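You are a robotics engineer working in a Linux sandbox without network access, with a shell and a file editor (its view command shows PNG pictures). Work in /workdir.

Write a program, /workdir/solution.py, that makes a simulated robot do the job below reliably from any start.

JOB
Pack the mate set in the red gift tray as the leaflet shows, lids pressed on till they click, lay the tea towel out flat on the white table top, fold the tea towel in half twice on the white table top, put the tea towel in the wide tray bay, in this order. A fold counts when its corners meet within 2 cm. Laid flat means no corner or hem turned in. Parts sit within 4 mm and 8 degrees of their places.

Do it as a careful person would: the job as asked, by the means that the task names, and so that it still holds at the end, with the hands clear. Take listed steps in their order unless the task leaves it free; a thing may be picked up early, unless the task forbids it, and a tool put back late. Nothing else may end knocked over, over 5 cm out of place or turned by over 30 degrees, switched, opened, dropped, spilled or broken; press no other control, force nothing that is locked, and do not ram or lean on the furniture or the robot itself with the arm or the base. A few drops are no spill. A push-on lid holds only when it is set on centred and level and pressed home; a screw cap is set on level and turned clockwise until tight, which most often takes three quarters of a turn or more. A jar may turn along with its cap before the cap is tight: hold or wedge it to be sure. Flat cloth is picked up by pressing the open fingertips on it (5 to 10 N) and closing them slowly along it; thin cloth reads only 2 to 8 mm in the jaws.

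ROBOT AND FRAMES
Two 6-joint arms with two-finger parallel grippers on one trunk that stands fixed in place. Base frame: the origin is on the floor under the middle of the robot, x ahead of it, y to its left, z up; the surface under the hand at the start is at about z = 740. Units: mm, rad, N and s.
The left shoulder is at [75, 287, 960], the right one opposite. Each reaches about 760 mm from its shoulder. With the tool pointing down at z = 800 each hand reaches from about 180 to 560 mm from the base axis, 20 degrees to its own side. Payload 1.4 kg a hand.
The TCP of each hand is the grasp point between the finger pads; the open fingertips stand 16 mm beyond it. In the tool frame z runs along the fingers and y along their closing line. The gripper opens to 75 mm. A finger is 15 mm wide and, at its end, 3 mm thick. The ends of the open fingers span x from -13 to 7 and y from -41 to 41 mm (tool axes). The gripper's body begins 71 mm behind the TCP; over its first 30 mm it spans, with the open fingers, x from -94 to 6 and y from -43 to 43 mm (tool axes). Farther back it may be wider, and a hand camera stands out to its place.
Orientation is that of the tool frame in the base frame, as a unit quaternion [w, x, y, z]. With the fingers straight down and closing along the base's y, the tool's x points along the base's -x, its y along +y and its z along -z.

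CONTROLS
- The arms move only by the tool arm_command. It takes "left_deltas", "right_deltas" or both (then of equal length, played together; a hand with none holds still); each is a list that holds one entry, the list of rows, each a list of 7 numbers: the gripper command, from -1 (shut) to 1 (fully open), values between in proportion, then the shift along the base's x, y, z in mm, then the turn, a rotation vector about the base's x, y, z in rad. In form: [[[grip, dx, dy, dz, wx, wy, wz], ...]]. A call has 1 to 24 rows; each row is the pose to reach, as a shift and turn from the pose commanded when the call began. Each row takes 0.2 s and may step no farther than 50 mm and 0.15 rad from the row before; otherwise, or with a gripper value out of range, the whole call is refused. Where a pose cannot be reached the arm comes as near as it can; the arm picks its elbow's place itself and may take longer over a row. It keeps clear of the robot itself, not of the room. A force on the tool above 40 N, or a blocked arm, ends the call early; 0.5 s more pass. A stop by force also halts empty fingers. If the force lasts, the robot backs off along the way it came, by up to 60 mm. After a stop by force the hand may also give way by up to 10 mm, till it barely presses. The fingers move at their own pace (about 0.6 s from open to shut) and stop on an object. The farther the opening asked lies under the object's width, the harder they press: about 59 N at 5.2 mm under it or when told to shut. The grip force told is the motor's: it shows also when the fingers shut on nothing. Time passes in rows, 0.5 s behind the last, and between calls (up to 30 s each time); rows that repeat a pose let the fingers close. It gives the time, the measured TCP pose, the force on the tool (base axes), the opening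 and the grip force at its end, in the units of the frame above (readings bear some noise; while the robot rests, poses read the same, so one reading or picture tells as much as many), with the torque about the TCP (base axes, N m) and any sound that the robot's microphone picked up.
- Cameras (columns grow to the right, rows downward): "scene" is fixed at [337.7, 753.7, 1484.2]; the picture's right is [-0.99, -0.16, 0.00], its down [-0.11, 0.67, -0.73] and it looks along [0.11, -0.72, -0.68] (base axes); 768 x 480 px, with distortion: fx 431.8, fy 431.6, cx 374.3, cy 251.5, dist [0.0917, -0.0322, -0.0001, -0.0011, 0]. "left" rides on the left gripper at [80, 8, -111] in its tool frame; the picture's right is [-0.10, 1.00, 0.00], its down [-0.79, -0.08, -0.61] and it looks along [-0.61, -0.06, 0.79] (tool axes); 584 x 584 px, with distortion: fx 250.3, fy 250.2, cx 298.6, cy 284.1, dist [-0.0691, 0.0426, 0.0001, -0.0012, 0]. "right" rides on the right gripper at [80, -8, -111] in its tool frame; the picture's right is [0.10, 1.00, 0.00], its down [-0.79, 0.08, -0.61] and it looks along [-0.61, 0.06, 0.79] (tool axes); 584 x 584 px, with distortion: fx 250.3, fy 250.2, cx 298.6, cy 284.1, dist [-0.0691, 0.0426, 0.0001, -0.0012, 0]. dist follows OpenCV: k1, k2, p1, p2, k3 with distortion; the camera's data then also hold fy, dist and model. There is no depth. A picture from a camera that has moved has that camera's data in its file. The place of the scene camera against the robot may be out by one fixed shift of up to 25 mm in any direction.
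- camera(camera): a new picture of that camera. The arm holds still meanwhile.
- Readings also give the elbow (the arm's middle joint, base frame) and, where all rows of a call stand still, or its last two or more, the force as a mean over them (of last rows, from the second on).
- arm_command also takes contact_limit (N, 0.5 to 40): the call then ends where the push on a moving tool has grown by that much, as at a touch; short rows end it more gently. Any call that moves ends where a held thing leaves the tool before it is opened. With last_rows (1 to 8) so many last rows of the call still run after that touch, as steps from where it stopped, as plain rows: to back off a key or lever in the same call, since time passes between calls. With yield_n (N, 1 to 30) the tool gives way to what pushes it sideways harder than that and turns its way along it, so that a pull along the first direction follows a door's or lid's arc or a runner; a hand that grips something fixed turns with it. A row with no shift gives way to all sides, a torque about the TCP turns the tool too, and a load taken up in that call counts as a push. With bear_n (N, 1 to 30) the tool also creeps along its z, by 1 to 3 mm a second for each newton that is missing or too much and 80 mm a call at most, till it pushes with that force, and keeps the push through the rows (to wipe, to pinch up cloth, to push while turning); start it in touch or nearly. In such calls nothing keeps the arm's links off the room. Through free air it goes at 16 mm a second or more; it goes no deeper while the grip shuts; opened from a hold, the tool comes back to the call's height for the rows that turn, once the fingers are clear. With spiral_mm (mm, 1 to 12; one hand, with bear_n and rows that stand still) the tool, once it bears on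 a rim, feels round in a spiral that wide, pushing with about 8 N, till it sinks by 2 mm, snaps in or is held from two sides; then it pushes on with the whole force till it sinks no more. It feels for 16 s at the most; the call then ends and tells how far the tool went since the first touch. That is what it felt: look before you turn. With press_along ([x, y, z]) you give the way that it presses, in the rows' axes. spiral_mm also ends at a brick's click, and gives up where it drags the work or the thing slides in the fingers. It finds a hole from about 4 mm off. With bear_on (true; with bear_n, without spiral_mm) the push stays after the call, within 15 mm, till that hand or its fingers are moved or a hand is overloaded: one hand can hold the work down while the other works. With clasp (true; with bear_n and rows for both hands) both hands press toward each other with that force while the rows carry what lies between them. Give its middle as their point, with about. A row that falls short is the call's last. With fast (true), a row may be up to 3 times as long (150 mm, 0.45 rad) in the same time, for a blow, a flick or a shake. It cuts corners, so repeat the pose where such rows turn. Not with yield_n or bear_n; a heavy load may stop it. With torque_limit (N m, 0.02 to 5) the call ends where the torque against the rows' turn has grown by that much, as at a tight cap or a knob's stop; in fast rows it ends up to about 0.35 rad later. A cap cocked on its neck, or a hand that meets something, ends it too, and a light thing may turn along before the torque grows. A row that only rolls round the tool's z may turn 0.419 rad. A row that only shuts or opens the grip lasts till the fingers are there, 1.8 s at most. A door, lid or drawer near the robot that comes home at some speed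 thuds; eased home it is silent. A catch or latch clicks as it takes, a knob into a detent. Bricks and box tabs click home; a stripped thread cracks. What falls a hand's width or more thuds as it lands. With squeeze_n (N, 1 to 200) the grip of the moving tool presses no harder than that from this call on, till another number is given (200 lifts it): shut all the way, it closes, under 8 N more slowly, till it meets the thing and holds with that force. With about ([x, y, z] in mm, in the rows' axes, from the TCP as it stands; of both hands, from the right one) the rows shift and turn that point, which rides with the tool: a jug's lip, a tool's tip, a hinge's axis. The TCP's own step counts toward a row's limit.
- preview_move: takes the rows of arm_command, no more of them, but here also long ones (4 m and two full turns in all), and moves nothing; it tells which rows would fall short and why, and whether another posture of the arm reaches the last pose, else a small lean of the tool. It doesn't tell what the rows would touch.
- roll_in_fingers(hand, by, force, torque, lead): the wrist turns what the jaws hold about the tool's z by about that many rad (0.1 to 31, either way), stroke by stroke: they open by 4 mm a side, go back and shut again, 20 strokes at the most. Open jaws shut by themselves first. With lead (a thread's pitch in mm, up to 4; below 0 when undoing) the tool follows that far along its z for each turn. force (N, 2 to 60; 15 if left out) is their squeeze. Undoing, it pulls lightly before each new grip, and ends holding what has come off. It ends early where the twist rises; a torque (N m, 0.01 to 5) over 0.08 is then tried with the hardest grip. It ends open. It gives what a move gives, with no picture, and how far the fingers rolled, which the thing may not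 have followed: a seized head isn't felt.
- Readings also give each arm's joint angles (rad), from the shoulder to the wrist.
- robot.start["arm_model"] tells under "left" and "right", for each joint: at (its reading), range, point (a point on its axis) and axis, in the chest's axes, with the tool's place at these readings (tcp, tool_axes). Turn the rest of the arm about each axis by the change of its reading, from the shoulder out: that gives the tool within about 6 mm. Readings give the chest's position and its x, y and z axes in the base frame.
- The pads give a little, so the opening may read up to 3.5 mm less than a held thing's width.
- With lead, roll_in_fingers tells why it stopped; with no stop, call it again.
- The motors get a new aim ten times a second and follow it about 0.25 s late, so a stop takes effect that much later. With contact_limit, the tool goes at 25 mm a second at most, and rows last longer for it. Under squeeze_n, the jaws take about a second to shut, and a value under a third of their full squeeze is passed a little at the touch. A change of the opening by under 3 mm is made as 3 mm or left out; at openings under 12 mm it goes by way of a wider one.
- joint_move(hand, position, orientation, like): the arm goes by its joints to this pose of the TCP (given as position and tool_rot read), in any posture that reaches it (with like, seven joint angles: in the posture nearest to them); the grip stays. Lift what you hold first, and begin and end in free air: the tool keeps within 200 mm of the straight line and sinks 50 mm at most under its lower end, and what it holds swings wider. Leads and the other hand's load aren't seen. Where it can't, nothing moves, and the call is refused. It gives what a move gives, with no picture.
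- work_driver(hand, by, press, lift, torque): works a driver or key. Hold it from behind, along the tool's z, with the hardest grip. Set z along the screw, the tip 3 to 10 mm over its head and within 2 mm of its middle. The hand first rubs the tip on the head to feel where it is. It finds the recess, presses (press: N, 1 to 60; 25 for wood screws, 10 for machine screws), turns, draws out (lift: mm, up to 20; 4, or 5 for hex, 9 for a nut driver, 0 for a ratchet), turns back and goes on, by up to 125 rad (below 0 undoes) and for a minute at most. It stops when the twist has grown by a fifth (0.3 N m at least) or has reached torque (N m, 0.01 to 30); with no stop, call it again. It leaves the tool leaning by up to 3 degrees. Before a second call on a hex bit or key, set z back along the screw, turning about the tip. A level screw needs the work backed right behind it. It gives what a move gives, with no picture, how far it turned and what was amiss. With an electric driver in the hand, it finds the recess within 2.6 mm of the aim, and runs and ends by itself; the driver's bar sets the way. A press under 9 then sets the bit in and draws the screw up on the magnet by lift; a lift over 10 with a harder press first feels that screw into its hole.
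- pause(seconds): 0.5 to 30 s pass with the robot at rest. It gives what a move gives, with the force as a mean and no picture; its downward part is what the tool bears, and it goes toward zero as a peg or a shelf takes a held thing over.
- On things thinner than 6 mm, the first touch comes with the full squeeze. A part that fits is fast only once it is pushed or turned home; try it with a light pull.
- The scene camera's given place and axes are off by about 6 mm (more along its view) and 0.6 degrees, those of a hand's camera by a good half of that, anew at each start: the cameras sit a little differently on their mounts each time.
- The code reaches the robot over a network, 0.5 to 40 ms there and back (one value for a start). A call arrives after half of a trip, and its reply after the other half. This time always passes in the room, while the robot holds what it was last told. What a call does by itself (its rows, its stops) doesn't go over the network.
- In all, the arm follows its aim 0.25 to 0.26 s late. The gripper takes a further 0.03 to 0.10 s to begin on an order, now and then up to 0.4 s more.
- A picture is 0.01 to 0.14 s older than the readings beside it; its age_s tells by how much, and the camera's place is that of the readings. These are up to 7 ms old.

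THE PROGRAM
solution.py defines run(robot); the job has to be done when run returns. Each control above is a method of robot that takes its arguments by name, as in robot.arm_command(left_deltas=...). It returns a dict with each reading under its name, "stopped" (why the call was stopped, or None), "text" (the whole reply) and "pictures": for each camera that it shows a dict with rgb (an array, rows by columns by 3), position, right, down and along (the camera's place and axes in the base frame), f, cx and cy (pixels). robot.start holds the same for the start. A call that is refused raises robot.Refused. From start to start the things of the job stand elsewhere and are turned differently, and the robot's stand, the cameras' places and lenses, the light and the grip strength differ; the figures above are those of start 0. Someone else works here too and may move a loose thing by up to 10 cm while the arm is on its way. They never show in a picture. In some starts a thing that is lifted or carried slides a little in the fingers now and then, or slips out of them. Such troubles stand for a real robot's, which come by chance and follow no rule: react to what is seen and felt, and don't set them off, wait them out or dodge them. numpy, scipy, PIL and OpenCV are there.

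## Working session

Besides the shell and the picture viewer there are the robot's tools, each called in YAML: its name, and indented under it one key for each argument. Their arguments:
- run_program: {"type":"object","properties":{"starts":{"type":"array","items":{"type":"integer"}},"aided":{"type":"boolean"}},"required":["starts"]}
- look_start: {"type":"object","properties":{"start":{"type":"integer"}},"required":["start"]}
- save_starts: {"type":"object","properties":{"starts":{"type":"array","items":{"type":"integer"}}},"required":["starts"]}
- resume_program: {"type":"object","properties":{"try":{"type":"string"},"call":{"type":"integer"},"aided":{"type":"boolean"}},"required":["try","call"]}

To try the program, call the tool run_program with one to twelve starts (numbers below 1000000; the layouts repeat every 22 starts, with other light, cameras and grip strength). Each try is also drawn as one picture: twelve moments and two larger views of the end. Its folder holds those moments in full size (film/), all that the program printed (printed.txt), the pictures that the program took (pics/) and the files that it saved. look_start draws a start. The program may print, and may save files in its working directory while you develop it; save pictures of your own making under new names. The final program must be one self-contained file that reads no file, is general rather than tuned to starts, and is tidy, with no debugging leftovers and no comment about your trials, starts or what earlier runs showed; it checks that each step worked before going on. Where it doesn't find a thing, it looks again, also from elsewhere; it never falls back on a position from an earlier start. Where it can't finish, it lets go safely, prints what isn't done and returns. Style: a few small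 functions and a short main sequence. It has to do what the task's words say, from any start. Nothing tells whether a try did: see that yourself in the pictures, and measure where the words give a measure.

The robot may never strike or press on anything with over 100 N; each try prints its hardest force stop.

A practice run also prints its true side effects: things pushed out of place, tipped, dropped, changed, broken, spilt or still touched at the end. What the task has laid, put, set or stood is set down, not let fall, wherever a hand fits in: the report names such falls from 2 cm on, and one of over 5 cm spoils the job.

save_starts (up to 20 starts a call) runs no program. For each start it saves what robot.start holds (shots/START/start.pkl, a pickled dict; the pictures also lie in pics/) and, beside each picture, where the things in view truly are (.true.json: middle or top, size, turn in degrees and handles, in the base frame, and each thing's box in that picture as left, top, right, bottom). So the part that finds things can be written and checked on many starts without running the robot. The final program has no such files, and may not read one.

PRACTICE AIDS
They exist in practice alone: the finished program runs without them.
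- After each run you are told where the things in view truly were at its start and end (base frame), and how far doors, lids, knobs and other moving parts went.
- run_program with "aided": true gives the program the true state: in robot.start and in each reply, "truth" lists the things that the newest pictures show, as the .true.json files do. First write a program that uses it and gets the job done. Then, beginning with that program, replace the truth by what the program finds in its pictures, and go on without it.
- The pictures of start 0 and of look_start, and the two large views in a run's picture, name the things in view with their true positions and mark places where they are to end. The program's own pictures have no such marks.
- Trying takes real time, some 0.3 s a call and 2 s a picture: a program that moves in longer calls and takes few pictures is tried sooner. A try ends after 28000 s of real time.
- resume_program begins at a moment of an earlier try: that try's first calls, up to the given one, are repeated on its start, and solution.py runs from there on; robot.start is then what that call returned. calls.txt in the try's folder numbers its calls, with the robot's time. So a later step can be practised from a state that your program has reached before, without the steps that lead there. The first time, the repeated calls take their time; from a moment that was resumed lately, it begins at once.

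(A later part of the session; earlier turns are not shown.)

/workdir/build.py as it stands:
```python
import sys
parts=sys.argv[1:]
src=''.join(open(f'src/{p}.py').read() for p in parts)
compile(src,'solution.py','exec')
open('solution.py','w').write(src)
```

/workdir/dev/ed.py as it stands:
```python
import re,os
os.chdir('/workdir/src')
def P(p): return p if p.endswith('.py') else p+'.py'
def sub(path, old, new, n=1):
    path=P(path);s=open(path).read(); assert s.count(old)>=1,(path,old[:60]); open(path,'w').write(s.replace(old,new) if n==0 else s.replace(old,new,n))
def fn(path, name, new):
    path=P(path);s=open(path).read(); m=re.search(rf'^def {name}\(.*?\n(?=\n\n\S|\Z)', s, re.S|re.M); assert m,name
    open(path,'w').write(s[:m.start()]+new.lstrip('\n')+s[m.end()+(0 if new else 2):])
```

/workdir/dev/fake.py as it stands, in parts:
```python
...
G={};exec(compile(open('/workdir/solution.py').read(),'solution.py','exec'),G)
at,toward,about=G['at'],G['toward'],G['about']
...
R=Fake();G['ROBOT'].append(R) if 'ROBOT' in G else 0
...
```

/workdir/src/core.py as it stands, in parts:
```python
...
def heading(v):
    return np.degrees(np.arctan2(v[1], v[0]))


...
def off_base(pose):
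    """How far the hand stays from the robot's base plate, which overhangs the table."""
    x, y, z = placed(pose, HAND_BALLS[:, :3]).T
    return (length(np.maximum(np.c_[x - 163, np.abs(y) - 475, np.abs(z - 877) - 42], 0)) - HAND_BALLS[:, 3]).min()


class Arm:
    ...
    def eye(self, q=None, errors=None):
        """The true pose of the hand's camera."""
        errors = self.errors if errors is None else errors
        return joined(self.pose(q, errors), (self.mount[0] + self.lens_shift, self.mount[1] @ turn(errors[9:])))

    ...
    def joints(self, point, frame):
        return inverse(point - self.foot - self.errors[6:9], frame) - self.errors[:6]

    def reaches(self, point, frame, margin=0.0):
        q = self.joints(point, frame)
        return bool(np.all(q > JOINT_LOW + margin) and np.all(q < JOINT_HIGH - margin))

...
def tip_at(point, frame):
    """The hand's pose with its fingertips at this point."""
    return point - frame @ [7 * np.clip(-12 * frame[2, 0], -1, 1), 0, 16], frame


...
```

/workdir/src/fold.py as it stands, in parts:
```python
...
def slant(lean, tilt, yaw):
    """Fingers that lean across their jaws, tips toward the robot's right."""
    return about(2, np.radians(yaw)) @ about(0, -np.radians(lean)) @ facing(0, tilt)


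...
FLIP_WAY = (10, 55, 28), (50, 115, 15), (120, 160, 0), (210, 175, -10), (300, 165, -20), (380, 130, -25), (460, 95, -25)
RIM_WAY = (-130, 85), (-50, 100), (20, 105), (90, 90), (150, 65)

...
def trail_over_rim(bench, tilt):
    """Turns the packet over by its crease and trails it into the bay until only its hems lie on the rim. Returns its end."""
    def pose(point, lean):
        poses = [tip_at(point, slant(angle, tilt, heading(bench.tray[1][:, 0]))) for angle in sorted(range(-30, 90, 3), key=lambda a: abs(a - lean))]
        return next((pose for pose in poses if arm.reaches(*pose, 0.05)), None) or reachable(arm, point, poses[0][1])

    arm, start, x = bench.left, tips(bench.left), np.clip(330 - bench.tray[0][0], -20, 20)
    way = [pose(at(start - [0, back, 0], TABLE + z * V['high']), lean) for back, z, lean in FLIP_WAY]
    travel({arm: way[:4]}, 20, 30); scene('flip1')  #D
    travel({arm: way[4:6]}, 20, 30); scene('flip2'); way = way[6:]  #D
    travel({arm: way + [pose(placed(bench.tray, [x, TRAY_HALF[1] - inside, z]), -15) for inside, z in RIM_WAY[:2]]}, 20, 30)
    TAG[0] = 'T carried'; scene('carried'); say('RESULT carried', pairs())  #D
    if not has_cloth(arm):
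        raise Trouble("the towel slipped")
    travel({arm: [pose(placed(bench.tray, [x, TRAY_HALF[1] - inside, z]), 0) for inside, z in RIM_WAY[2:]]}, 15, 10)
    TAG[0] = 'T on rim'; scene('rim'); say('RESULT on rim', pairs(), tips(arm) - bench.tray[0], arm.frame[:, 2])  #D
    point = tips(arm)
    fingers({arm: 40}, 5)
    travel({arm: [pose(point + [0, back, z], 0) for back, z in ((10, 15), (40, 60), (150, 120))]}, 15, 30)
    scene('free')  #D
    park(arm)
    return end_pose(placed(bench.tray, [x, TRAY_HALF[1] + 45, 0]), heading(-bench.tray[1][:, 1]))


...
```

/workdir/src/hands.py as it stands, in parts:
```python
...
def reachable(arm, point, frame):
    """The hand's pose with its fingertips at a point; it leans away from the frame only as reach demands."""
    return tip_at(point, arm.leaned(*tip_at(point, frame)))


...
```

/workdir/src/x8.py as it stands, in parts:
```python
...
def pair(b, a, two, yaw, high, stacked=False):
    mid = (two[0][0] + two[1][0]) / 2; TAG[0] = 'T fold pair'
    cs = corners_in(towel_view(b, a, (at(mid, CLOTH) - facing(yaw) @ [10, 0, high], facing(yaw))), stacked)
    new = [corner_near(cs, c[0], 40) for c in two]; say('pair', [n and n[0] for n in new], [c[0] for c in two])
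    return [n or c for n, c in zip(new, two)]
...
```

```bash
cd /workdir/dev; cat > dry12.py <<'E'
from fake import *
np.set_printoptions(precision=1,suppress=True,linewidth=200)
G['STOP']=1e9
for te,tx,hi,tilt in ((-178,360,1.2,4),(-178,310,1,10),(-78,310,1.,34)):
    G['V']['high']=hi
    b=G['Bench'](G['Arm'](R,'left'),G['Arm'](R,'right'),(np.array([tx,te-212.5,740.]),np.eye(3)));b.d=np.zeros(3)
    G['BENCH'].append(b);G['TAG'][0]='T';G['say']('=====',te)
    R.towel=(at([208,b.right_edge+10],742),about(2,np.pi/2)@about(0,np.pi));R.size=(460,345)
    four=G['spread'](b,False);print('spread',[f[0] for f in four],R.t)
    old=G['stretch']
    def stretch(*a):
        r=old(*a);y=r[b.right];R.towel=(at([430,y-29],742),about(2,np.pi/2));R.size=(460,172)
        return {b.right:y,b.left:y+402}
    G['stretch']=stretch;G['table_edge']=lambda *a:te+705
    t,ex=G['first_fold'](b,[f.point for f in four[2:]]);print('fold1',t[0],G['heading'](t[1][:,0]),ex,R.t);G['stretch']=old
    o=G['shove']
    def shove(arm,end,*a,**k):
        m=o(arm,end,*a,**k);R.towel=G['joined'](G['joined'](m,G['undone'](end)),R.towel);print('  shove',end[0],'->',m[0],round(G['heading'](m[1][:,0])));return m
    G['shove']=shove
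    c=G['second_fold'](b,t,ex);print('fold2',c[0],G['heading'](c[1][:,0]),R.t);R.size=(230,172)
    G['park'](b.right,600)
    h=G['take_packet'](b,c);print('tilt',h,'tips',G['tips'](b.left))
    ot=G['travel']
    def travel(paths,*a,**k):
        for arm,p in paths.items():
            for q in p:
                B=G['placed'](q,G['HAND_BALLS'][:,:3]);r=G['HAND_BALLS'][:,3]
                rim=(np.hypot(np.maximum(np.abs(B[:,1]-te+4)-4,0),np.maximum(B[:,2]-775,0))-r).min()
                print('    ',q[0],q[1][:,2]*100,np.degrees(arm.joints(*q)).round(),'base',round(G['off_base'](q)),'low',round((B[:,2]-r).min()-740),'rim',round(rim))
        return ot(paths,*a,**k)
    G['travel']=travel
    e=G['trail_over_rim'](b,h);print('rim',e[0],G['heading'](e[1][:,0]),'bay',G['placed'](b.tray,G['BAY']),R.t);G['travel']=ot
    R.towel=G['joined'](e,(np.array([0,-86,0.]),np.eye(3)))
    try:G['draw_into_bay'](b,e)
    except G['Trouble'] as x:print(x)
    G['shove']=o;print(R.t)
E
python3 dry12.py
```

```text
spread [array([208. , -59.5, 744. ]), array([207.8, 399.4, 744. ]), array([551.2, -59.6, 744. ]), array([552.5, 399.5, 744. ])] 7.8999999999999995
fold1 [342.7 403.4 742. ] -89.98192554377852 0.0 93.6
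  shove [342.8 403.2 742. ] -> [306.7 555.  742. ] -86
  shove [306.6 555.2 742. ] -> [308.2 537.8 742. ] -86
  shove [308.4 537.8 742. ] -> [309.3 560.4 742. ] -86
  shove [309.2 560.4 742. ] -> [312.6 539.4 742. ] -86
fold2 [346.6  80.3 742. ] 94.21652037771855 170.69999999999996
  shove [346.6  80.3 742. ] -> [347.4 330.6 742. ] 90
tilt 10 tips [342.5 532.9 751.6]
     [346.7 530.6 821.1] [ 17.4 -44.7 -87.7] [ 46.  47.  79.  67. -26.  46.] base 96 low 50 rim 670
     [346.7 487.3 894.4] [ 17.4 -25.5 -95.1] [ 38.  26.  92.  63. -18.  36.] base 91 low 129 rim 635
     [346.7 412.9 949. ] [ 17.4   0.  -98.5] [ 21.   8. 102.  60.  -3.  20.] base 130 low 192 rim 575
     [346.7 320.3 966.8] [ 17.4  15.4 -97.3] [ -1.   4. 104.  63.   9.   0.] base 143 low 205 rim 489
     [346.7 226.9 953.8] [ 17.4  35.3 -91.9] [-24.  13.  98.  69.  23. -22.] base 124 low 186 rim 385
     [346.7 146.  911.5] [ 17.4  40.1 -90. ] [-37.  26.  90.  70.  25. -36.] base 89 low 142 rim 290
     [346.7  66.  869.5] [ 17.4  40.1 -90. ] [-45.  42.  76.  73.  24. -45.] base 65 low 100 rim 201
     [344.1 -51.5 841.6] [ 17.4  20.5 -96.3] [-52.  57.  51.  75.  15. -52.] base 56 low 78 rim 102
     [ 344.1 -127.1  856.9] [ 17.4  -5.2 -98.3] [-54.  61.  39.  71.   6. -54.] base 63 low 99 rim 69
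     [ 344.1 -192.8  861.1] [ 17.4 -30.4 -93.7] [-56.  62.  39.  58.  -2. -58.] base 61 low 94 rim 61
     [ 344.1 -258.8  844.2] [ 17.4 -53.6 -82.6] [-57.  66.  42.  39.  -8. -63.] base 54 low 71 rim 60
     [ 344.1 -315.4  816.4] [ 17.4 -73.2 -65.9] [-59.  73.  44.  16. -14. -69.] base 53 low 38 rim 48
     [ 342.  -303.8  828.8] [ 17.4 -69.6 -69.6] [-58.  70.  46.  20. -13. -68.] base 51 low 51 rim 59
     [ 342.  -275.1  875. ] [ 17.4 -62.  -76.5] [-58.  63.  44.  34. -11. -65.] base 56 low 99 rim 94
     [ 342.  -169.7  937.7] [ 17.4 -35.3 -91.9] [-54.  52.  42.  63.  -4. -57.] base 108 low 169 rim 139
     [330. 500. 990.] [  8.4   2.2 -99.6] [35. 19. 79. 77. -2. 20.] base 155 low 234 rim 671
rim [ 340. -133.  742.] -90.0 bay [ 360.  -301.5  745. ] 215.49999999999994
  shove [ 335.7 -132.6  742. ] -> [ 246.3 -286.9  742. ] 0
  shove [ 244.8 -283.   742. ] -> [ 252.  -311.5  742. ] 0
245.99999999999997
spread [array([208. , -59.5, 744. ]), array([207.6, 399.4, 744. ]), array([552. , -59.2, 744. ]), array([552.6, 399.5, 744. ])] 259.2
fold1 [342.7 403.4 742. ] -89.98584928255016 0.0 344.8999999999997
  shove [342.8 403.2 742. ] -> [306.7 555.  742. ] -86
  shove [306.7 555.2 742. ] -> [308.4 537.8 742. ] -86
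  shove [308.3 537.8 742. ] -> [309.2 560.4 742. ] -86
  shove [309.2 560.4 742. ] -> [312.6 539.4 742. ] -86
fold2 [346.6  80.3 742. ] 94.22093195781656 422.00000000000006
  shove [346.6  80.3 742. ] -> [347.4 330.6 742. ] 90
tilt 10 tips [342.6 532.9 751.6]
     [346.7 530.7 810.1] [ 17.4 -44.7 -87.7] [ 46.  48.  79.  65. -26.  46.] base 96 low 39 rim 669
     [346.7 487.3 871.4] [ 17.4 -25.5 -95.1] [ 38.  28.  95.  58. -18.  36.] base 77 low 106 rim 631
     [346.7 412.9 917. ] [ 17.4   0.  -98.5] [ 21.  10. 108.  53.  -3.  20.] base 104 low 160 rim 564
     [346.7 320.3 931.8] [ 17.4  15.4 -97.3] [ -1.   5. 110.  55.   9.   0.] base 113 low 170 rim 472
     [346.7 226.9 920.8] [ 17.4  35.3 -91.9] [-24.  14. 104.  61.  23. -22.] base 98 low 153 rim 366
     [346.7 146.  885.5] [ 17.4  40.1 -90. ] [-37.  28.  94.  65.  25. -36.] base 73 low 116 rim 275
     [346.7  66.  850.5] [ 17.4  40.1 -90. ] [-45.  43.  78.  69.  24. -45.] base 59 low 81 rim 189
     [334.1 -52.4 841.4] [ 17.4  25.5 -95.1] [-54.  59.  48.  79.  17. -54.] base 46 low 76 rim 101
     [ 334.1 -127.1  856.9] [ 17.4  -5.2 -98.3] [-55.  59.  44.  69.   7. -55.] base 55 low 99 rim 69
     [ 334.1 -192.8  861.1] [ 17.4 -30.4 -93.7] [-57.  60.  44.  56.  -1. -59.] base 52 low 94 rim 61
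     [ 334.1 -258.8  844.2] [ 17.4 -53.6 -82.6] [-58.  63.  47.  36.  -8. -64.] base 44 low 71 rim 60
     [ 334.1 -316.   817. ] [ 17.4 -69.6 -69.6] [-60.  73.  41.  21. -12. -69.] base 43 low 39 rim 53
     [ 337.4 -307.9  850.8] [ 17.4 -69.6 -69.6] [-59.  68.  43.  24. -12. -68.] base 47 low 73 rim 81
     [ 337.4 -278.5  896.4] [ 17.4 -65.9 -73.2] [-58.  59.  48.  31. -12. -66.] base 60 low 120 rim 112
     [ 337.4 -173.   959.3] [ 17.4 -40.1 -90. ] [-54.  49.  44.  62.  -5. -57.] base 122 low 190 rim 158
     [330. 500. 990.] [  8.4   2.2 -99.6] [35. 19. 79. 77. -2. 20.] base 155 low 234 rim 671
rim [ 330. -133.  742.] -90.0 bay [ 310.  -301.5  745. ] 469.70000000000016
  shove [ 325.6 -132.6  742. ] -> [ 188.7 -298.4  742. ] 1
486.8000000000002
spread [array([207.9, -17.6, 744. ]), array([207.9, 441.6, 744. ]), array([551.8, -17.4, 744. ]), array([551.5, 441.5, 744. ])] 500.0000000000003
fold1 [342.6 503.3 742. ] -90.00609039648258 0.0 585.6999999999996
  shove [342.8 503.2 742. ] -> [305.5 654.3 742. ] -86
  shove [305.2 654.3 742. ] -> [310.1 641.3 742. ] -86
  shove [310.2 641.4 742. ] -> [306.6 660.4 742. ] -86
  shove [306.4 660.4 742. ] -> [311.2 641.2 742. ] -86
fold2 [345.3 182.3 742. ] 94.2100075798843 668.3999999999995
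  shove [345.3 182.3 742. ] -> [346.9 430.4 742. ] 90
tilt 37 tips [341.3 630.9 748.4]
     [337.2 628.6 810.1] [ 60.2 -36.3 -71.2] [ 62.  51.  76.  56. -45.  54.] base 139 low 40 rim 667
     [337.2 585.3 871.4] [ 60.2 -20.7 -77.1] [ 57.  27.  99.  42. -38.  48.] base 88 low 107 rim 629
     [337.2 510.9 917. ] [ 60.2   0.  -79.9] [ 45.   1. 122.  29. -25.  38.] base 35 low 161 rim 561
     [337.2 418.2 931.8] [ 60.2  12.5 -78.9] [ 24. -17. 136.  24.  -7.  24.] base 41 low 170 rim 472
     [337.2 324.8 920.9] [ 60.2  28.6 -74.6] [ -9. -20. 142.  21.  22.   6.] base 28 low 153 rim 365
     [337.2 243.9 885.5] [ 60.2  32.5 -73. ] [-30.  -6. 140.  20.  35. -13.] base 10 low 116 rim 273
     [337.2 163.9 850.5] [ 60.2  32.5 -73. ] [-43.  11. 130.  23.  40. -29.] base 10 low 81 rim 190
     [326.   47.6 841.4] [ 60.2  20.7 -77.1] [-56.  24. 112.  32.  38. -46.] base -1 low 77 rim 101
     [326.  -32.4 856.4] [ 60.2  20.7 -77.1] [-62.  37.  87.  48.  39. -54.] base -1 low 92 rim 59
     [326. -98. 862.] [ 60.2   0.  -79.9] [-63.  38.  84.  40.  32. -58.] base -1 low 106 rim 72
     [ 326. -168.  847.] [ 60.2   0.  -79.9] [-67.  56.  55.  52.  34. -62.] base -1 low 91 rim 72
     [ 326.  -225.3  821.8] [ 60.2 -12.5 -78.9] [-68.  65.  45.  47.  31. -65.] base -1 low 60 rim 106
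     [ 324.2 -218.9  832.7] [ 60.2  -8.3 -79.4] [-68.  67.  38.  54.  32. -64.] base -3 low 73 rim 104
     [ 324.2 -189.8  877.8] [ 60.2  -4.2 -79.8] [-68.  59.  43.  60.  33. -63.] base -2 low 120 rim 109
     [324.2 -80.7 937.8] [ 60.2   0.  -79.9] [-62.  30.  78.  52.  32. -57.] base 43 low 182 rim 150
     [330. 500. 990.] [  8.4   2.2 -99.6] [35. 19. 79. 77. -2. 20.] base 155 low 234 rim 576
rim [330. -33. 742.] -90.0 bay [ 310.  -201.5  745. ] 712.9999999999995
  shove [325.7 -32.6 742. ] -> [ 184.9 -200.2  742. ] 1
730.2999999999994
```

```bash
cd /workdir/dev; cat > e65.py <<'E'
from ed import *
sub('fold','''        poses = [tip_at(point, slant(angle, tilt, heading(bench.tray[1][:, 0]))) for angle in sorted(range(-30, 90, 3), key=lambda a: abs(a - lean))]
        return next((pose for pose in poses if arm.reaches(*pose, 0.05)), None) or reachable(arm, point, poses[0][1])
''','''        options = sorted(product(range(-30, 90, 3), range(tilt, -1, -4)), key=lambda pair: abs(pair[0] - lean) - 3 * pair[1])
        poses = [tip_at(point, slant(*pair, heading(bench.tray[1][:, 0]))) for pair in options]
        return next((pose for pose in poses if arm.reaches(*pose, 0.05) and off_base(pose) > 20), None) or reachable(arm, point, poses[0][1])
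''')
sub('fold','(90, 90), (150, 65)','(95, 90), (165, 65)')
sub('fold','TRAY_HALF[1] + 45, 0]','TRAY_HALF[1] + 25, 0]')
E
python3 e65.py; cd ..; python3 build.py core vision tray parts pack towel hands fold main debug x34; cd dev; python3 dry12.py | tail -22
```

```text
  shove [345.3 182.3 742. ] -> [346.9 430.4 742. ] 90
tilt 37 tips [341.3 630.9 748.4]
     [337.2 628.6 810.1] [ 60.2 -36.3 -71.2] [ 62.  51.  76.  56. -45.  54.] base 139 low 40 rim 667
     [337.2 585.3 871.4] [ 60.2 -20.7 -77.1] [ 57.  27.  99.  42. -38.  48.] base 88 low 107 rim 629
     [337.2 510.9 917. ] [ 60.2   0.  -79.9] [ 45.   1. 122.  29. -25.  38.] base 35 low 161 rim 561
     [337.2 418.2 931.8] [ 60.2  12.5 -78.9] [ 24. -17. 136.  24.  -7.  24.] base 41 low 170 rim 472
     [337.2 324.8 920.9] [ 60.2  28.6 -74.6] [ -9. -20. 142.  21.  22.   6.] base 28 low 153 rim 365
     [339.7 243.8 885.9] [ 48.5  35.6 -79.9] [-28.   0. 131.  31.  33. -16.] base 25 low 116 rim 275
     [339.7 163.8 850.9] [ 48.5  35.6 -79.9] [-41.  15. 122.  33.  36. -31.] base 21 low 81 rim 192
     [330.8  47.5 841.9] [ 35.8  24.2 -90.2] [-50.  31.  97.  48.  25. -46.] base 22 low 77 rim 101
     [330.8 -32.5 856.9] [ 35.8  24.2 -90.2] [-56.  45.  70.  65.  26. -53.] base 24 low 92 rim 58
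     [330.8 -98.  862.4] [ 35.8   0.  -93.4] [-58.  45.  68.  55.  18. -56.] base 29 low 106 rim 72
     [ 330.8 -171.2  847.4] [ 35.8  -9.8 -92.8] [-61.  59.  46.  59.  15. -60.] base 23 low 87 rim 72
     [ 330.8 -237.6  821.6] [ 35.8 -28.8 -88.8] [-63.  67.  40.  48.  11. -63.] base 22 low 55 rim 109
     [ 329.1 -230.4  832.7] [ 35.8 -28.8 -88.8] [-62.  63.  44.  47.  11. -63.] base 20 low 66 rim 111
     [ 327.9 -202.2  878.2] [ 42.3 -18.8 -88.7] [-63.  58.  43.  57.  17. -62.] base 23 low 115 rim 115
     [324.3 -95.8 938.1] [ 60.2   0.  -79.9] [-63.  34.  72.  55.  33. -58.] base 43 low 182 rim 148
     [330. 500. 990.] [  8.4   2.2 -99.6] [35. 19. 79. 77. -2. 20.] base 155 low 234 rim 576
rim [330. -53. 742.] -90.0 bay [ 310.  -201.5  745. ] 713.1999999999996
  shove [325.7 -52.6 742. ] -> [ 183.7 -199.8  742. ] 1
  shove [ 182.1 -195.8  742. ] -> [ 208.  -204.2  742. ] 0
741.6999999999996
```

run_program:
  starts: [39,11,31,37,73,1,8,16,50,66,76,78]
  aided: true

```text
start 39: the program ran to its end; ended at 375 s after 223 calls; force stops 0; side effects: none; picture: runs/055_start39/film.png
truly, at the start (base frame, mm): green yerba tin middle [600.0, -295.0, 789.0], turned -90.0 degrees; pink sugar tin middle [600.0, -375.0, 789.0], turned -90.0 degrees; orange coffee tin middle [637.0, -181.0, 789.0], turned 86.0 degrees; wooden mate cup middle [632.0, -545.0, 785.0], turned 55.0 degrees; steel drinking straw middle [517.0, -509.0, 770.0], turned -90.0 degrees; green tin lid middle [518.0, -215.0, 754.0], turned -90.0 degrees; pink tin lid middle [518.0, -295.0, 754.0], turned -90.0 degrees; orange tin lid middle [518.0, -375.0, 754.0], turned -90.0 degrees; tea towel middle [343.0, 123.0, 765.0], its own corners [[323.0, 103.0, 741.0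], [481.0, 156.0, 741.0], [406.0, 61.0, 746.0], [201.0, 79.0, 741.0]], 18% lying open; white table top top [520.0, -90.0, 740.0], turned -90.0 degrees; wide tray bay top [310.0, -301.0, 745.0], turned -90.0 degrees; red gift tray middle [310.0, -390.0, 757.0], turned -90.0 degrees; mate set board middle [560.0, -390.0, 758.0], turned -90.0 degrees
truly, at the end (base frame, mm): green yerba tin middle [600.0, -295.0, 789.0], turned -90.0 degrees; pink sugar tin middle [600.0, -375.0, 789.0], turned -90.0 degrees; orange coffee tin middle [637.0, -181.0, 789.0], turned 86.0 degrees; wooden mate cup middle [632.0, -545.0, 785.0], turned 55.0 degrees; steel drinking straw middle [517.0, -509.0, 770.0], turned -90.0 degrees; green tin lid middle [518.0, -215.0, 754.0], turned -90.0 degrees; pink tin lid middle [518.0, -295.0, 754.0], turned -90.0 degrees; orange tin lid middle [518.0, -375.0, 754.0], turned -90.0 degrees; tea towel middle [320.0, -301.0, 750.0], its own corners [[218.0, -199.0, 746.0], [211.0, -207.0, 746.0], [205.0, -212.0, 753.0], [263.0, -188.0, 746.0]], 27% lying open; white table top top [520.0, -90.0, 740.0], turned -90.0 degrees; wide tray bay top [310.0, -301.0, 745.0], turned -90.0 degrees; red gift tray middle [310.0, -390.0, 757.0], turned -90.0 degrees; mate set board middle [560.0, -390.0, 758.0], turned -90.0 degrees

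start 11: the program ran to its end; ended at 565 s after 326 calls; force stops 0; side effects: mate towel is still touched; picture: runs/055_start11/film.png
truly, at the start (base frame, mm): green yerba tin middle [595.0, -453.0, 789.0], turned -136.0 degrees; pink sugar tin middle [600.0, -275.0, 789.0], turned -90.0 degrees; orange coffee tin middle [618.0, -90.0, 789.0], turned 9.0 degrees; wooden mate cup middle [600.0, -365.0, 785.0], turned -90.0 degrees; steel drinking straw middle [517.0, -409.0, 770.0], turned -90.0 degrees; green tin lid middle [518.0, -115.0, 754.0], turned -90.0 degrees; pink tin lid middle [548.0, -199.0, 754.0], turned 1.0 degrees; orange tin lid middle [637.0, -188.0, 754.0], turned 23.0 degrees; tea towel middle [351.0, 199.0, 766.0], its own corners [[323.0, 185.0, 741.0], [486.0, 197.0, 741.0], [399.0, 121.0, 755.0], [180.0, 215.0, 741.0]], 19% lying open; white table top top [520.0, 10.0, 740.0], turned -90.0 degrees; wide tray bay top [310.0, -201.0, 745.0], turned -90.0 degrees; red gift tray middle [310.0, -290.0, 757.0], turned -90.0 degrees; mate set board middle [560.0, -290.0, 758.0], turned -90.0 degrees
truly, at the end (base frame, mm): green yerba tin middle [595.0, -453.0, 789.0], turned -136.0 degrees; pink sugar tin middle [600.0, -275.0, 789.0], turned -90.0 degrees; orange coffee tin middle [618.0, -90.0, 789.0], turned 9.0 degrees; wooden mate cup middle [600.0, -365.0, 785.0], turned -90.0 degrees; steel drinking straw middle [517.0, -409.0, 770.0], turned -90.0 degrees; green tin lid middle [518.0, -115.0, 754.0], turned -90.0 degrees; pink tin lid middle [548.0, -199.0, 754.0], turned 1.0 degrees; orange tin lid middle [637.0, -188.0, 754.0], turned 23.0 degrees; tea towel middle [351.0, -19.0, 788.0], its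 own corners [[305.0, 3.0, 743.0], [310.0, -158.0, 933.0], [373.0, -19.0, 750.0], [426.0, 200.0, 749.0]], 33% lying open; white table top top [520.0, 10.0, 740.0], turned -90.0 degrees; wide tray bay top [310.0, -201.0, 745.0], turned -90.0 degrees; red gift tray middle [310.0, -290.0, 757.0], turned -90.0 degrees; mate set board middle [560.0, -290.0, 758.0], turned -90.0 degrees; mate set leaflet middle [778.0, 85.0, 873.0], turned -93.0 degrees
^^^^
  File "solution.py", line 2051, in note
    if reply['time_s'] > STOP: raise Stop()
                               ^^^^^^^^^^^^
<run_path>.Stop

start 31: the program ran to its end; ended at 562 s after 308 calls; force stops 0; side effects: mate towel is still touched; picture: runs/055_start31/film.png
truly, at the start (base frame, mm): green yerba tin middle [596.0, -503.0, 789.0], turned -16.0 degrees; pink sugar tin middle [600.0, -325.0, 789.0], turned -90.0 degrees; orange coffee tin middle [607.0, -113.0, 787.0], turned -124.0 degrees; wooden mate cup middle [627.0, -405.0, 785.0], turned -103.0 degrees; steel drinking straw middle [517.0, -460.0, 770.0], turned -90.0 degrees; green tin lid middle [518.0, -165.0, 754.0], turned -90.0 degrees; pink tin lid middle [613.0, -246.0, 754.0], turned 74.0 degrees; orange tin lid middle [518.0, -325.0, 754.0], turned -90.0 degrees; tea towel middle [350.0, 132.0, 766.0], its own corners [[326.0, 122.0, 741.0], [482.0, 113.0, 741.0], [385.0, 41.0, 741.0], [212.0, 101.0, 741.0]], 19% lying open; white table top top [520.0, -40.0, 740.0], turned -90.0 degrees; wide tray bay top [310.0, -251.0, 745.0], turned -90.0 degrees; red gift tray middle [310.0, -340.0, 757.0], turned -90.0 degrees; mate set board middle [560.0, -340.0, 758.0], turned -90.0 degrees
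truly, at the end (base frame, mm): green yerba tin middle [596.0, -503.0, 789.0], turned -16.0 degrees; pink sugar tin middle [600.0, -325.0, 789.0], turned -90.0 degrees; orange coffee tin middle [608.0, -112.0, 787.0], turned -128.0 degrees; wooden mate cup middle [627.0, -405.0, 785.0], turned -103.0 degrees; steel drinking straw middle [517.0, -460.0, 770.0], turned -90.0 degrees; green tin lid middle [518.0, -165.0, 754.0], turned -90.0 degrees; pink tin lid middle [613.0, -246.0, 754.0], turned 74.0 degrees; orange tin lid middle [518.0, -325.0, 754.0], turned -90.0 degrees; tea towel middle [328.0, -129.0, 906.0], its own corners [[318.0, -248.0, 955.0], [396.0, -3.0, 741.0], [361.0, 87.0, 879.0], [319.0, -286.0, 971.0]], 24% lying open; white table top top [520.0, -40.0, 740.0], turned -90.0 degrees; red gift tray middle [310.0, -340.0, 757.0], turned -90.0 degrees; mate set leaflet middle [773.0, 153.0, 873.0], turned -90.0 degrees; mate set board middle [560.0, -340.0, 758.0], turned -90.0 degrees
^^^^
  File "solution.py", line 2051, in note
    if reply['time_s'] > STOP: raise Stop()
                               ^^^^^^^^^^^^
<run_path>.Stop

start 37: the program ran to its end; ended at 561 s after 314 calls; force stops 0; side effects: none; picture: runs/055_start37/film.png
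truly, at the start (base frame, mm): green yerba tin middle [600.0, -295.0, 789.0], turned -90.0 degrees; pink sugar tin middle [600.0, -375.0, 789.0], turned -90.0 degrees; orange coffee tin middle [600.0, -215.0, 789.0], turned -90.0 degrees; wooden mate cup middle [582.0, -500.0, 785.0], turned -41.0 degrees; steel drinking straw middle [518.0, -509.0, 770.0], turned -90.0 degrees; green tin lid middle [518.0, -215.0, 754.0], turned -90.0 degrees; pink tin lid middle [518.0, -295.0, 754.0], turned -90.0 degrees; orange tin lid middle [518.0, -375.0, 754.0], turned -90.0 degrees; tea towel middle [364.0, 148.0, 765.0], its own corners [[352.0, 121.0, 741.0], [492.0, 196.0, 741.0], [435.0, 105.0, 748.0], [263.0, 59.0, 741.0]], 17% lying open; white table top top [520.0, -90.0, 740.0], turned -90.0 degrees; wide tray bay top [310.0, -301.0, 745.0], turned -90.0 degrees; red gift tray middle [310.0, -390.0, 757.0], turned -90.0 degrees; mate set board middle [560.0, -390.0, 758.0], turned -90.0 degrees
truly, at the end (base frame, mm): green yerba tin middle [600.0, -295.0, 789.0], turned -90.0 degrees; pink sugar tin middle [600.0, -375.0, 789.0], turned -90.0 degrees; orange coffee tin middle [600.0, -215.0, 789.0], turned -90.0 degrees; wooden mate cup middle [582.0, -500.0, 785.0], turned -41.0 degrees; steel drinking straw middle [518.0, -509.0, 770.0], turned -90.0 degrees; green tin lid middle [518.0, -215.0, 754.0], turned -90.0 degrees; pink tin lid middle [518.0, -295.0, 754.0], turned -90.0 degrees; orange tin lid middle [518.0, -375.0, 754.0], turned -90.0 degrees; tea towel middle [333.0, -271.0, 753.0], its own corners [[415.0, -180.0, 776.0], [410.0, -163.0, 755.0], [417.0, -156.0, 759.0], [406.0, -196.0, 760.0]], 25% lying open; white table top top [520.0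, -90.0, 740.0], turned -90.0 degrees; wide tray bay top [310.0, -301.0, 745.0], turned -90.0 degrees; red gift tray middle [310.0, -390.0, 757.0], turned -90.0 degrees; mate set board middle [560.0, -390.0, 758.0], turned -90.0 degrees
^^^^
  File "solution.py", line 2051, in note
    if reply['time_s'] > STOP: raise Stop()
                               ^^^^^^^^^^^^
<run_path>.Stop

start 73: the program ran to its end; ended at 427 s after 244 calls; force stops 0; side effects: none; picture: runs/055_start73/film.png
truly, at the start (base frame, mm): green yerba tin middle [653.0, -193.0, 787.0], turned 25.0 degrees; pink sugar tin middle [600.0, -275.0, 789.0], turned -90.0 degrees; orange coffee tin middle [618.0, -63.0, 787.0], turned 147.0 degrees; wooden mate cup middle [575.0, -405.0, 785.0], turned 17.0 degrees; steel drinking straw middle [517.0, -410.0, 770.0], turned -90.0 degrees; green tin lid middle [518.0, -115.0, 754.0], turned -90.0 degrees; pink tin lid middle [518.0, -195.0, 754.0], turned -90.0 degrees; orange tin lid middle [518.0, -275.0, 754.0], turned -90.0 degrees; tea towel middle [388.0, 191.0, 763.0], its own corners [[368.0, 174.0, 741.0], [525.0, 175.0, 741.0], [434.0, 114.0, 749.0], [222.0, 211.0, 742.0]], 19% lying open; white table top top [520.0, 10.0, 740.0], turned -90.0 degrees; wide tray bay top [310.0, -201.0, 745.0], turned -90.0 degrees; red gift tray middle [310.0, -290.0, 757.0], turned -90.0 degrees; mate set board middle [560.0, -290.0, 758.0], turned -90.0 degrees
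truly, at the end (base frame, mm): green yerba tin middle [653.0, -193.0, 787.0], turned 25.0 degrees; pink sugar tin middle [600.0, -275.0, 789.0], turned -90.0 degrees; orange coffee tin middle [618.0, -63.0, 787.0], turned 147.0 degrees; wooden mate cup middle [575.0, -405.0, 785.0], turned 17.0 degrees; steel drinking straw middle [517.0, -410.0, 770.0], turned -90.0 degrees; green tin lid middle [518.0, -115.0, 754.0], turned -90.0 degrees; pink tin lid middle [518.0, -195.0, 754.0], turned -90.0 degrees; orange tin lid middle [518.0, -275.0, 754.0], turned -90.0 degrees; tea towel middle [321.0, -206.0, 750.0], its own corners [[227.0, -103.0, 746.0], [215.0, -111.0, 746.0], [204.0, -119.0, 747.0], [246.0, -96.0, 746.0]], 26% lying open; white table top top [520.0, 10.0, 740.0], turned -90.0 degrees; wide tray bay top [310.0, -201.0, 745.0], turned -90.0 degrees; red gift tray middle [310.0, -290.0, 757.0], turned -90.0 degrees; mate set board middle [560.0, -290.0, 758.0], turned -90.0 degrees

start 1: the program ran to its end; ended at 461 s after 268 calls; force stops 0; side effects: none; picture: runs/055_start1/film.png
truly, at the start (base frame, mm): green yerba tin middle [655.0, -244.0, 787.0], turned -5.0 degrees; pink sugar tin middle [600.0, -325.0, 789.0], turned -90.0 degrees; orange coffee tin middle [634.0, -424.0, 789.0], turned -105.0 degrees; wooden mate cup middle [594.0, -520.0, 785.0], turned 111.0 degrees; steel drinking straw middle [517.0, -459.0, 770.0], turned -90.0 degrees; green tin lid middle [518.0, -165.0, 754.0], turned -90.0 degrees; pink tin lid middle [518.0, -245.0, 754.0], turned -90.0 degrees; orange tin lid middle [518.0, -325.0, 754.0], turned -90.0 degrees; tea towel middle [335.0, 210.0, 766.0], its own corners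 [[324.0, 186.0, 741.0], [463.0, 234.0, 741.0], [404.0, 150.0, 759.0], [213.0, 160.0, 741.0]], 16% lying open; white table top top [520.0, -40.0, 740.0], turned -90.0 degrees; wide tray bay top [310.0, -251.0, 745.0], turned -90.0 degrees; red gift tray middle [310.0, -340.0, 757.0], turned -90.0 degrees; mate set board middle [560.0, -340.0, 758.0], turned -90.0 degrees
truly, at the end (base frame, mm): green yerba tin middle [655.0, -244.0, 787.0], turned -5.0 degrees; pink sugar tin middle [600.0, -325.0, 789.0], turned -90.0 degrees; orange coffee tin middle [634.0, -424.0, 789.0], turned -105.0 degrees; wooden mate cup middle [594.0, -520.0, 785.0], turned 111.0 degrees; steel drinking straw middle [517.0, -459.0, 770.0], turned -90.0 degrees; green tin lid middle [518.0, -165.0, 754.0], turned -90.0 degrees; pink tin lid middle [518.0, -245.0, 754.0], turned -90.0 degrees; orange tin lid middle [518.0, -325.0, 754.0], turned -90.0 degrees; tea towel middle [312.0, -249.0, 753.0], its own corners [[196.0, -199.0, 746.0], [201.0, -146.0, 746.0], [202.0, -148.0, 748.0], [227.0, -200.0, 747.0]], 24% lying open; white table top top [520.0, -40.0, 740.0], turned -90.0 degrees; wide tray bay top [310.0, -251.0, 745.0], turned -90.0 degrees; red gift tray middle [310.0, -340.0, 757.0], turned -90.0 degrees; mate set board middle [560.0, -340.0, 758.0], turned -90.0 degrees

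start 8: the program ran to its end; ended at 561 s after 325 calls; force stops 0; side effects: none; picture: runs/055_start8/film.png
truly, at the start (base frame, mm): green yerba tin middle [600.0, -295.0, 789.0], turned -90.0 degrees; pink sugar tin middle [652.0, -375.0, 787.0], turned 88.0 degrees; orange coffee tin middle [633.0, -177.0, 789.0], turned 21.0 degrees; wooden mate cup middle [585.0, -514.0, 785.0], turned 179.0 degrees; steel drinking straw middle [517.0, -509.0, 770.0], turned -90.0 degrees; green tin lid middle [511.0, -178.0, 754.0], turned 0.0 degrees; pink tin lid middle [518.0, -295.0, 754.0], turned -90.0 degrees; orange tin lid middle [518.0, -375.0, 754.0], turned -90.0 degrees; tea towel middle [377.0, 111.0, 766.0], its own corners [[368.0, 85.0, 741.0], [513.0, 118.0, 741.0], [435.0, 43.0, 762.0], [239.0, 62.0, 741.0]], 17% lying open; white table top top [520.0, -90.0, 740.0], turned -90.0 degrees; wide tray bay top [310.0, -301.0, 745.0], turned -90.0 degrees; red gift tray middle [310.0, -390.0, 757.0], turned -90.0 degrees; mate set board middle [560.0, -390.0, 758.0], turned -90.0 degrees
truly, at the end (base frame, mm): green yerba tin middle [600.0, -295.0, 789.0], turned -90.0 degrees; pink sugar tin middle [652.0, -375.0, 787.0], turned 88.0 degrees; orange coffee tin middle [633.0, -177.0, 789.0], turned 21.0 degrees; wooden mate cup middle [585.0, -514.0, 785.0], turned 179.0 degrees; steel drinking straw middle [517.0, -510.0, 770.0], turned -90.0 degrees; green tin lid middle [511.0, -178.0, 754.0], turned 0.0 degrees; pink tin lid middle [518.0, -295.0, 754.0], turned -90.0 degrees; orange tin lid middle [518.0, -375.0, 754.0], turned -90.0 degrees; tea towel middle [315.0, -297.0, 749.0], its own corners [[210.0, -207.0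, 747.0], [208.0, -208.0, 748.0], [210.0, -210.0, 752.0], [212.0, -205.0, 747.0]], 24% lying open; white table top top [520.0, -90.0, 740.0], turned -90.0 degrees; wide tray bay top [310.0, -301.0, 745.0], turned -90.0 degrees; red gift tray middle [310.0, -390.0, 757.0], turned -90.0 degrees; mate set board middle [560.0, -390.0, 758.0], turned -90.0 degrees
^^^^
  File "solution.py", line 2051, in note
    if reply['time_s'] > STOP: raise Stop()
                               ^^^^^^^^^^^^
<run_path>.Stop

start 16: the program ran to its end; ended at 561 s after 335 calls; force stops 0; side effects: mate towel is still touched; picture: runs/055_start16/film.png
truly, at the start (base frame, mm): green yerba tin middle [609.0, -250.0, 789.0], turned -163.0 degrees; pink sugar tin middle [600.0, -375.0, 789.0], turned -90.0 degrees; orange coffee tin middle [621.0, -161.0, 787.0], turned -3.0 degrees; wooden mate cup middle [583.0, -549.0, 785.0], turned 60.0 degrees; steel drinking straw middle [517.0, -510.0, 770.0], turned -90.0 degrees; green tin lid middle [541.0, -169.0, 753.0], turned -95.0 degrees; pink tin lid middle [518.0, -295.0, 754.0], turned -90.0 degrees; orange tin lid middle [594.0, -463.0, 754.0], turned -94.0 degrees; tea towel middle [387.0, 150.0, 763.0], its own corners [[362.0, 140.0, 741.0], [528.0, 122.0, 741.0], [423.0, 69.0, 741.0], [240.0, 147.0, 741.0]], 18% lying open; white table top top [520.0, -90.0, 740.0], turned -90.0 degrees; wide tray bay top [310.0, -301.0, 745.0], turned -90.0 degrees; red gift tray middle [310.0, -390.0, 757.0], turned -90.0 degrees; mate set board middle [560.0, -390.0, 758.0], turned -90.0 degrees
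truly, at the end (base frame, mm): orange coffee tin middle [621.0, -161.0, 787.0], turned -3.0 degrees; wooden mate cup middle [583.0, -549.0, 785.0], turned 60.0 degrees; green tin lid middle [541.0, -169.0, 753.0], turned -95.0 degrees; tea towel middle [362.0, 168.0, 742.0], its own corners [[222.0, -89.0, 741.0], [209.0, 343.0, 748.0], [499.0, 416.0, 742.0], [560.0, -15.0, 741.0]], 95% lying open; white table top top [520.0, -90.0, 740.0], turned -90.0 degrees; wide tray bay top [310.0, -301.0, 745.0], turned -90.0 degrees; mate set leaflet middle [703.0, 101.0, 873.0], turned -88.0 degrees; yellow t-shirt middle [783.0, 380.0, 772.0], its own corners (two of the hem, then the upper outer ends) [[704.0, 375.0, 741.0], [776.0, 383.0, 741.0], [832.0, 281.0, 741.0], [728.0, 456.0, 741.0]], the middle of its top edge [867.0, 357.0, 745.0], 21% lying open; mate set board middle [560.0, -390.0, 758.0], turned -90.0 degrees
^^^^
  File "solution.py", line 2051, in note
    if reply['time_s'] > STOP: raise Stop()
                               ^^^^^^^^^^^^
<run_path>.Stop

start 50: the program ran to its end; ended at 560 s after 316 calls; force stops 0; side effects: none; picture: runs/055_start50/film.png
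truly, at the start (base frame, mm): green yerba tin middle [600.0, -245.0, 789.0], turned -90.0 degrees; pink sugar tin middle [632.0, -364.0, 789.0], turned 147.0 degrees; orange coffee tin middle [600.0, -165.0, 789.0], turned -90.0 degrees; wooden mate cup middle [637.0, -480.0, 785.0], turned -118.0 degrees; steel drinking straw middle [518.0, -459.0, 770.0], turned -90.0 degrees; green tin lid middle [518.0, -165.0, 754.0], turned -90.0 degrees; pink tin lid middle [518.0, -245.0, 754.0], turned -90.0 degrees; orange tin lid middle [518.0, -325.0, 754.0], turned -90.0 degrees; tea towel middle [408.0, 182.0, 765.0], its own corners [[392.0, 166.0, 741.0], [545.0, 198.0, 741.0], [468.0, 118.0, 756.0], [273.0, 133.0, 741.0]], 18% lying open; white table top top [520.0, -40.0, 740.0], turned -90.0 degrees; wide tray bay top [310.0, -251.0, 745.0], turned -90.0 degrees; red gift tray middle [310.0, -340.0, 757.0], turned -90.0 degrees; mate set board middle [560.0, -340.0, 758.0], turned -90.0 degrees; mate set leaflet middle [736.0, 158.0, 873.0], turned -106.0 degrees
truly, at the end (base frame, mm): green yerba tin middle [600.0, -245.0, 789.0], turned -90.0 degrees; pink sugar tin middle [632.0, -364.0, 789.0], turned 147.0 degrees; orange coffee tin middle [600.0, -165.0, 789.0], turned -90.0 degrees; wooden mate cup middle [637.0, -480.0, 785.0], turned -118.0 degrees; steel drinking straw middle [518.0, -459.0, 770.0], turned -90.0 degrees; green tin lid middle [518.0, -165.0, 754.0], turned -90.0 degrees; pink tin lid middle [518.0, -245.0, 754.0], turned -90.0 degrees; orange tin lid middle [518.0, -325.0, 754.0], turned -90.0 degrees; tea towel middle [350.0, 477.0, 744.0], its own corners [[434.0, 368.0, 749.0], [430.0, 354.0, 745.0], [428.0, 361.0, 741.0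], [421.0, 366.0, 750.0]], 26% lying open; white table top top [520.0, -40.0, 740.0], turned -90.0 degrees; wide tray bay top [310.0, -251.0, 745.0], turned -90.0 degrees; red gift tray middle [310.0, -340.0, 757.0], turned -90.0 degrees; mate set board middle [560.0, -340.0, 758.0], turned -90.0 degrees; mate set leaflet middle [736.0, 158.0, 873.0], turned -106.0 degrees; yellow t-shirt middle [783.0, 430.0, 772.0], its own corners (two of the hem, then the upper outer ends) [[704.0, 425.0, 741.0], [776.0, 434.0, 741.0], [833.0, 332.0, 744.0], [728.0, 507.0, 741.0]], the middle of its top edge [867.0, 407.0, 745.0], 21% lying open
^^^^
  File "solution.py", line 2051, in note
    if reply['time_s'] > STOP: raise Stop()
                               ^^^^^^^^^^^^
<run_path>.Stop

start 66: the program ran to its end; ended at 562 s after 308 calls; force stops 0; side effects: mate towel is still touched; picture: runs/055_start66/film.png
truly, at the start (base frame, mm): green yerba tin middle [650.0, -295.0, 789.0], turned -90.0 degrees; pink sugar tin middle [650.0, -375.0, 789.0], turned -90.0 degrees; orange coffee tin middle [650.0, -215.0, 789.0], turned -90.0 degrees; wooden mate cup middle [675.0, -500.0, 785.0], turned 43.0 degrees; steel drinking straw middle [568.0, -509.0, 770.0], turned -90.0 degrees; green tin lid middle [568.0, -215.0, 754.0], turned -90.0 degrees; pink tin lid middle [568.0, -295.0, 754.0], turned -90.0 degrees; orange tin lid middle [568.0, -375.0, 754.0], turned -90.0 degrees; tea towel middle [382.0, 142.0, 766.0], its own corners [[357.0, 121.0, 741.0], [512.0, 184.0, 741.0], [450.0, 94.0, 749.0], [258.0, 61.0, 741.0]], 17% lying open; white table top top [570.0, -90.0, 740.0], turned -90.0 degrees; wide tray bay top [360.0, -301.0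, 745.0], turned -90.0 degrees; red gift tray middle [360.0, -390.0, 757.0], turned -90.0 degrees; mate set board middle [610.0, -390.0, 758.0], turned -90.0 degrees
truly, at the end (base frame, mm): green yerba tin middle [650.0, -295.0, 789.0], turned -90.0 degrees; pink sugar tin middle [650.0, -375.0, 789.0], turned -90.0 degrees; orange coffee tin middle [650.0, -215.0, 789.0], turned -90.0 degrees; wooden mate cup middle [675.0, -500.0, 785.0], turned 43.0 degrees; green tin lid middle [568.0, -215.0, 754.0], turned -90.0 degrees; pink tin lid middle [568.0, -295.0, 754.0], turned -90.0 degrees; tea towel middle [361.0, 156.0, 743.0], its own corners [[543.0, 367.0, 741.0], [524.0, -54.0, 741.0], [183.0, -75.0, 745.0], [200.0, 397.0, 741.0]], 94% lying open; white table top top [570.0, -90.0, 740.0], turned -90.0 degrees; yellow t-shirt middle [833.0, 380.0, 772.0], its own corners (two of the hem, then the upper outer ends) [[754.0, 375.0, 741.0], [826.0, 383.0, 741.0], [882.0, 281.0, 741.0], [778.0, 457.0, 741.0]], the middle of its top edge [917.0, 357.0, 745.0], 21% lying open; mate set leaflet middle [830.0, 24.0, 873.0], turned -96.0 degrees; mate set board middle [610.0, -390.0, 758.0], turned -90.0 degrees; red gift tray middle [360.0, -390.0, 757.0], turned -90.0 degrees
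^^^^
  File "solution.py", line 2051, in note
    if reply['time_s'] > STOP: raise Stop()
                               ^^^^^^^^^^^^
<run_path>.Stop

start 76: the program ran to its end; ended at 561 s after 309 calls; force stops 0; side effects: mate towel is still touched; picture: runs/055_start76/film.png
truly, at the start (base frame, mm): green yerba tin middle [600.0, -295.0, 789.0], turned -90.0 degrees; pink sugar tin middle [632.0, -442.0, 789.0], turned 76.0 degrees; orange coffee tin middle [624.0, -193.0, 789.0], turned 11.0 degrees; wooden mate cup middle [653.0, -540.0, 783.0], turned -80.0 degrees; steel drinking straw middle [517.0, -509.0, 770.0], turned -90.0 degrees; green tin lid middle [518.0, -215.0, 754.0], turned -90.0 degrees; pink tin lid middle [518.0, -295.0, 754.0], turned -90.0 degrees; orange tin lid middle [518.0, -375.0, 754.0], turned -90.0 degrees; tea towel middle [400.0, 82.0, 764.0], its own corners [[393.0, 62.0, 741.0], [519.0, 151.0, 741.0], [489.0, 43.0, 741.0], [286.0, 1.0, 741.0]], 18% lying open; white table top top [520.0, -90.0, 740.0], turned -90.0 degrees; wide tray bay top [310.0, -301.0, 745.0], turned -90.0 degrees; red gift tray middle [310.0, -390.0, 757.0], turned -90.0 degrees; mate set leaflet middle [693.0, 92.0, 873.0], turned -104.0 degrees
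truly, at the end (base frame, mm): green yerba tin middle [600.0, -295.0, 789.0], turned -90.0 degrees; pink sugar tin middle [632.0, -442.0, 789.0], turned 76.0 degrees; orange coffee tin middle [624.0, -193.0, 789.0], turned 11.0 degrees; wooden mate cup middle [653.0, -540.0, 783.0], turned -80.0 degrees; steel drinking straw middle [517.0, -509.0, 770.0], turned -90.0 degrees; green tin lid middle [518.0, -215.0, 754.0], turned -90.0 degrees; pink tin lid middle [518.0, -295.0, 754.0], turned -90.0 degrees; orange tin lid middle [518.0, -375.0, 754.0], turned -90.0 degrees; tea towel middle [352.0, 431.0, 743.0], its own corners [[438.0, 322.0, 747.0], [437.0, 317.0, 745.0], [431.0, 313.0, 741.0], [431.0, 324.0, 755.0]], 25% lying open; white table top top [520.0, -90.0, 740.0], turned -90.0 degrees; wide tray bay top [310.0, -301.0, 745.0], turned -90.0 degrees; red gift tray middle [310.0, -390.0, 757.0], turned -90.0 degrees; mate set board middle [560.0, -390.0, 758.0], turned -90.0 degrees
^^^^
  File "solution.py", line 2051, in note
    if reply['time_s'] > STOP: raise Stop()
                               ^^^^^^^^^^^^
<run_path>.Stop

start 78: the program ran to its end; ended at 471 s after 266 calls; force stops 0; side effects: none; picture: runs/055_start78/film.png
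truly, at the start (base frame, mm): green yerba tin middle [600.0, -295.0, 789.0], turned -90.0 degrees; pink sugar tin middle [600.0, -375.0, 789.0], turned -90.0 degrees; orange coffee tin middle [600.0, -215.0, 789.0], turned -90.0 degrees; wooden mate cup middle [656.0, -499.0, 783.0], turned -96.0 degrees; steel drinking straw middle [517.0, -509.0, 770.0], turned -90.0 degrees; green tin lid middle [516.0, -169.0, 753.0], turned 18.0 degrees; pink tin lid middle [518.0, -295.0, 754.0], turned -90.0 degrees; orange tin lid middle [518.0, -375.0, 754.0], turned -90.0 degrees; tea towel middle [409.0, 132.0, 764.0], its own corners [[399.0, 112.0, 741.0], [532.0, 190.0, 741.0], [489.0, 76.0, 741.0], [299.0, 53.0, 741.0]], 18% lying open; white table top top [520.0, -90.0, 740.0], turned -90.0 degrees; wide tray bay top [310.0, -301.0, 745.0], turned -90.0 degrees; red gift tray middle [310.0, -390.0, 757.0], turned -90.0 degrees; mate set board middle [560.0, -390.0, 758.0], turned -90.0 degrees
truly, at the end (base frame, mm): green yerba tin middle [600.0, -295.0, 789.0], turned -90.0 degrees; pink sugar tin middle [600.0, -375.0, 789.0], turned -90.0 degrees; orange coffee tin middle [600.0, -215.0, 789.0], turned -90.0 degrees; wooden mate cup middle [656.0, -499.0, 783.0], turned -96.0 degrees; steel drinking straw middle [517.0, -509.0, 770.0], turned -90.0 degrees; green tin lid middle [516.0, -169.0, 753.0], turned 18.0 degrees; pink tin lid middle [518.0, -295.0, 754.0], turned -90.0 degrees; orange tin lid middle [518.0, -375.0, 754.0], turned -90.0 degrees; tea towel middle [324.0, -298.0, 751.0], its own corners [[238.0, -201.0, 747.0], [224.0, -212.0, 754.0], [209.0, -218.0, 756.0], [234.0, -205.0, 746.0]], 26% lying open; white table top top [520.0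, -90.0, 740.0], turned -90.0 degrees; wide tray bay top [310.0, -301.0, 745.0], turned -90.0 degrees; red gift tray middle [310.0, -390.0, 757.0], turned -90.0 degrees; mate set board middle [560.0, -390.0, 758.0], turned -90.0 degrees
```

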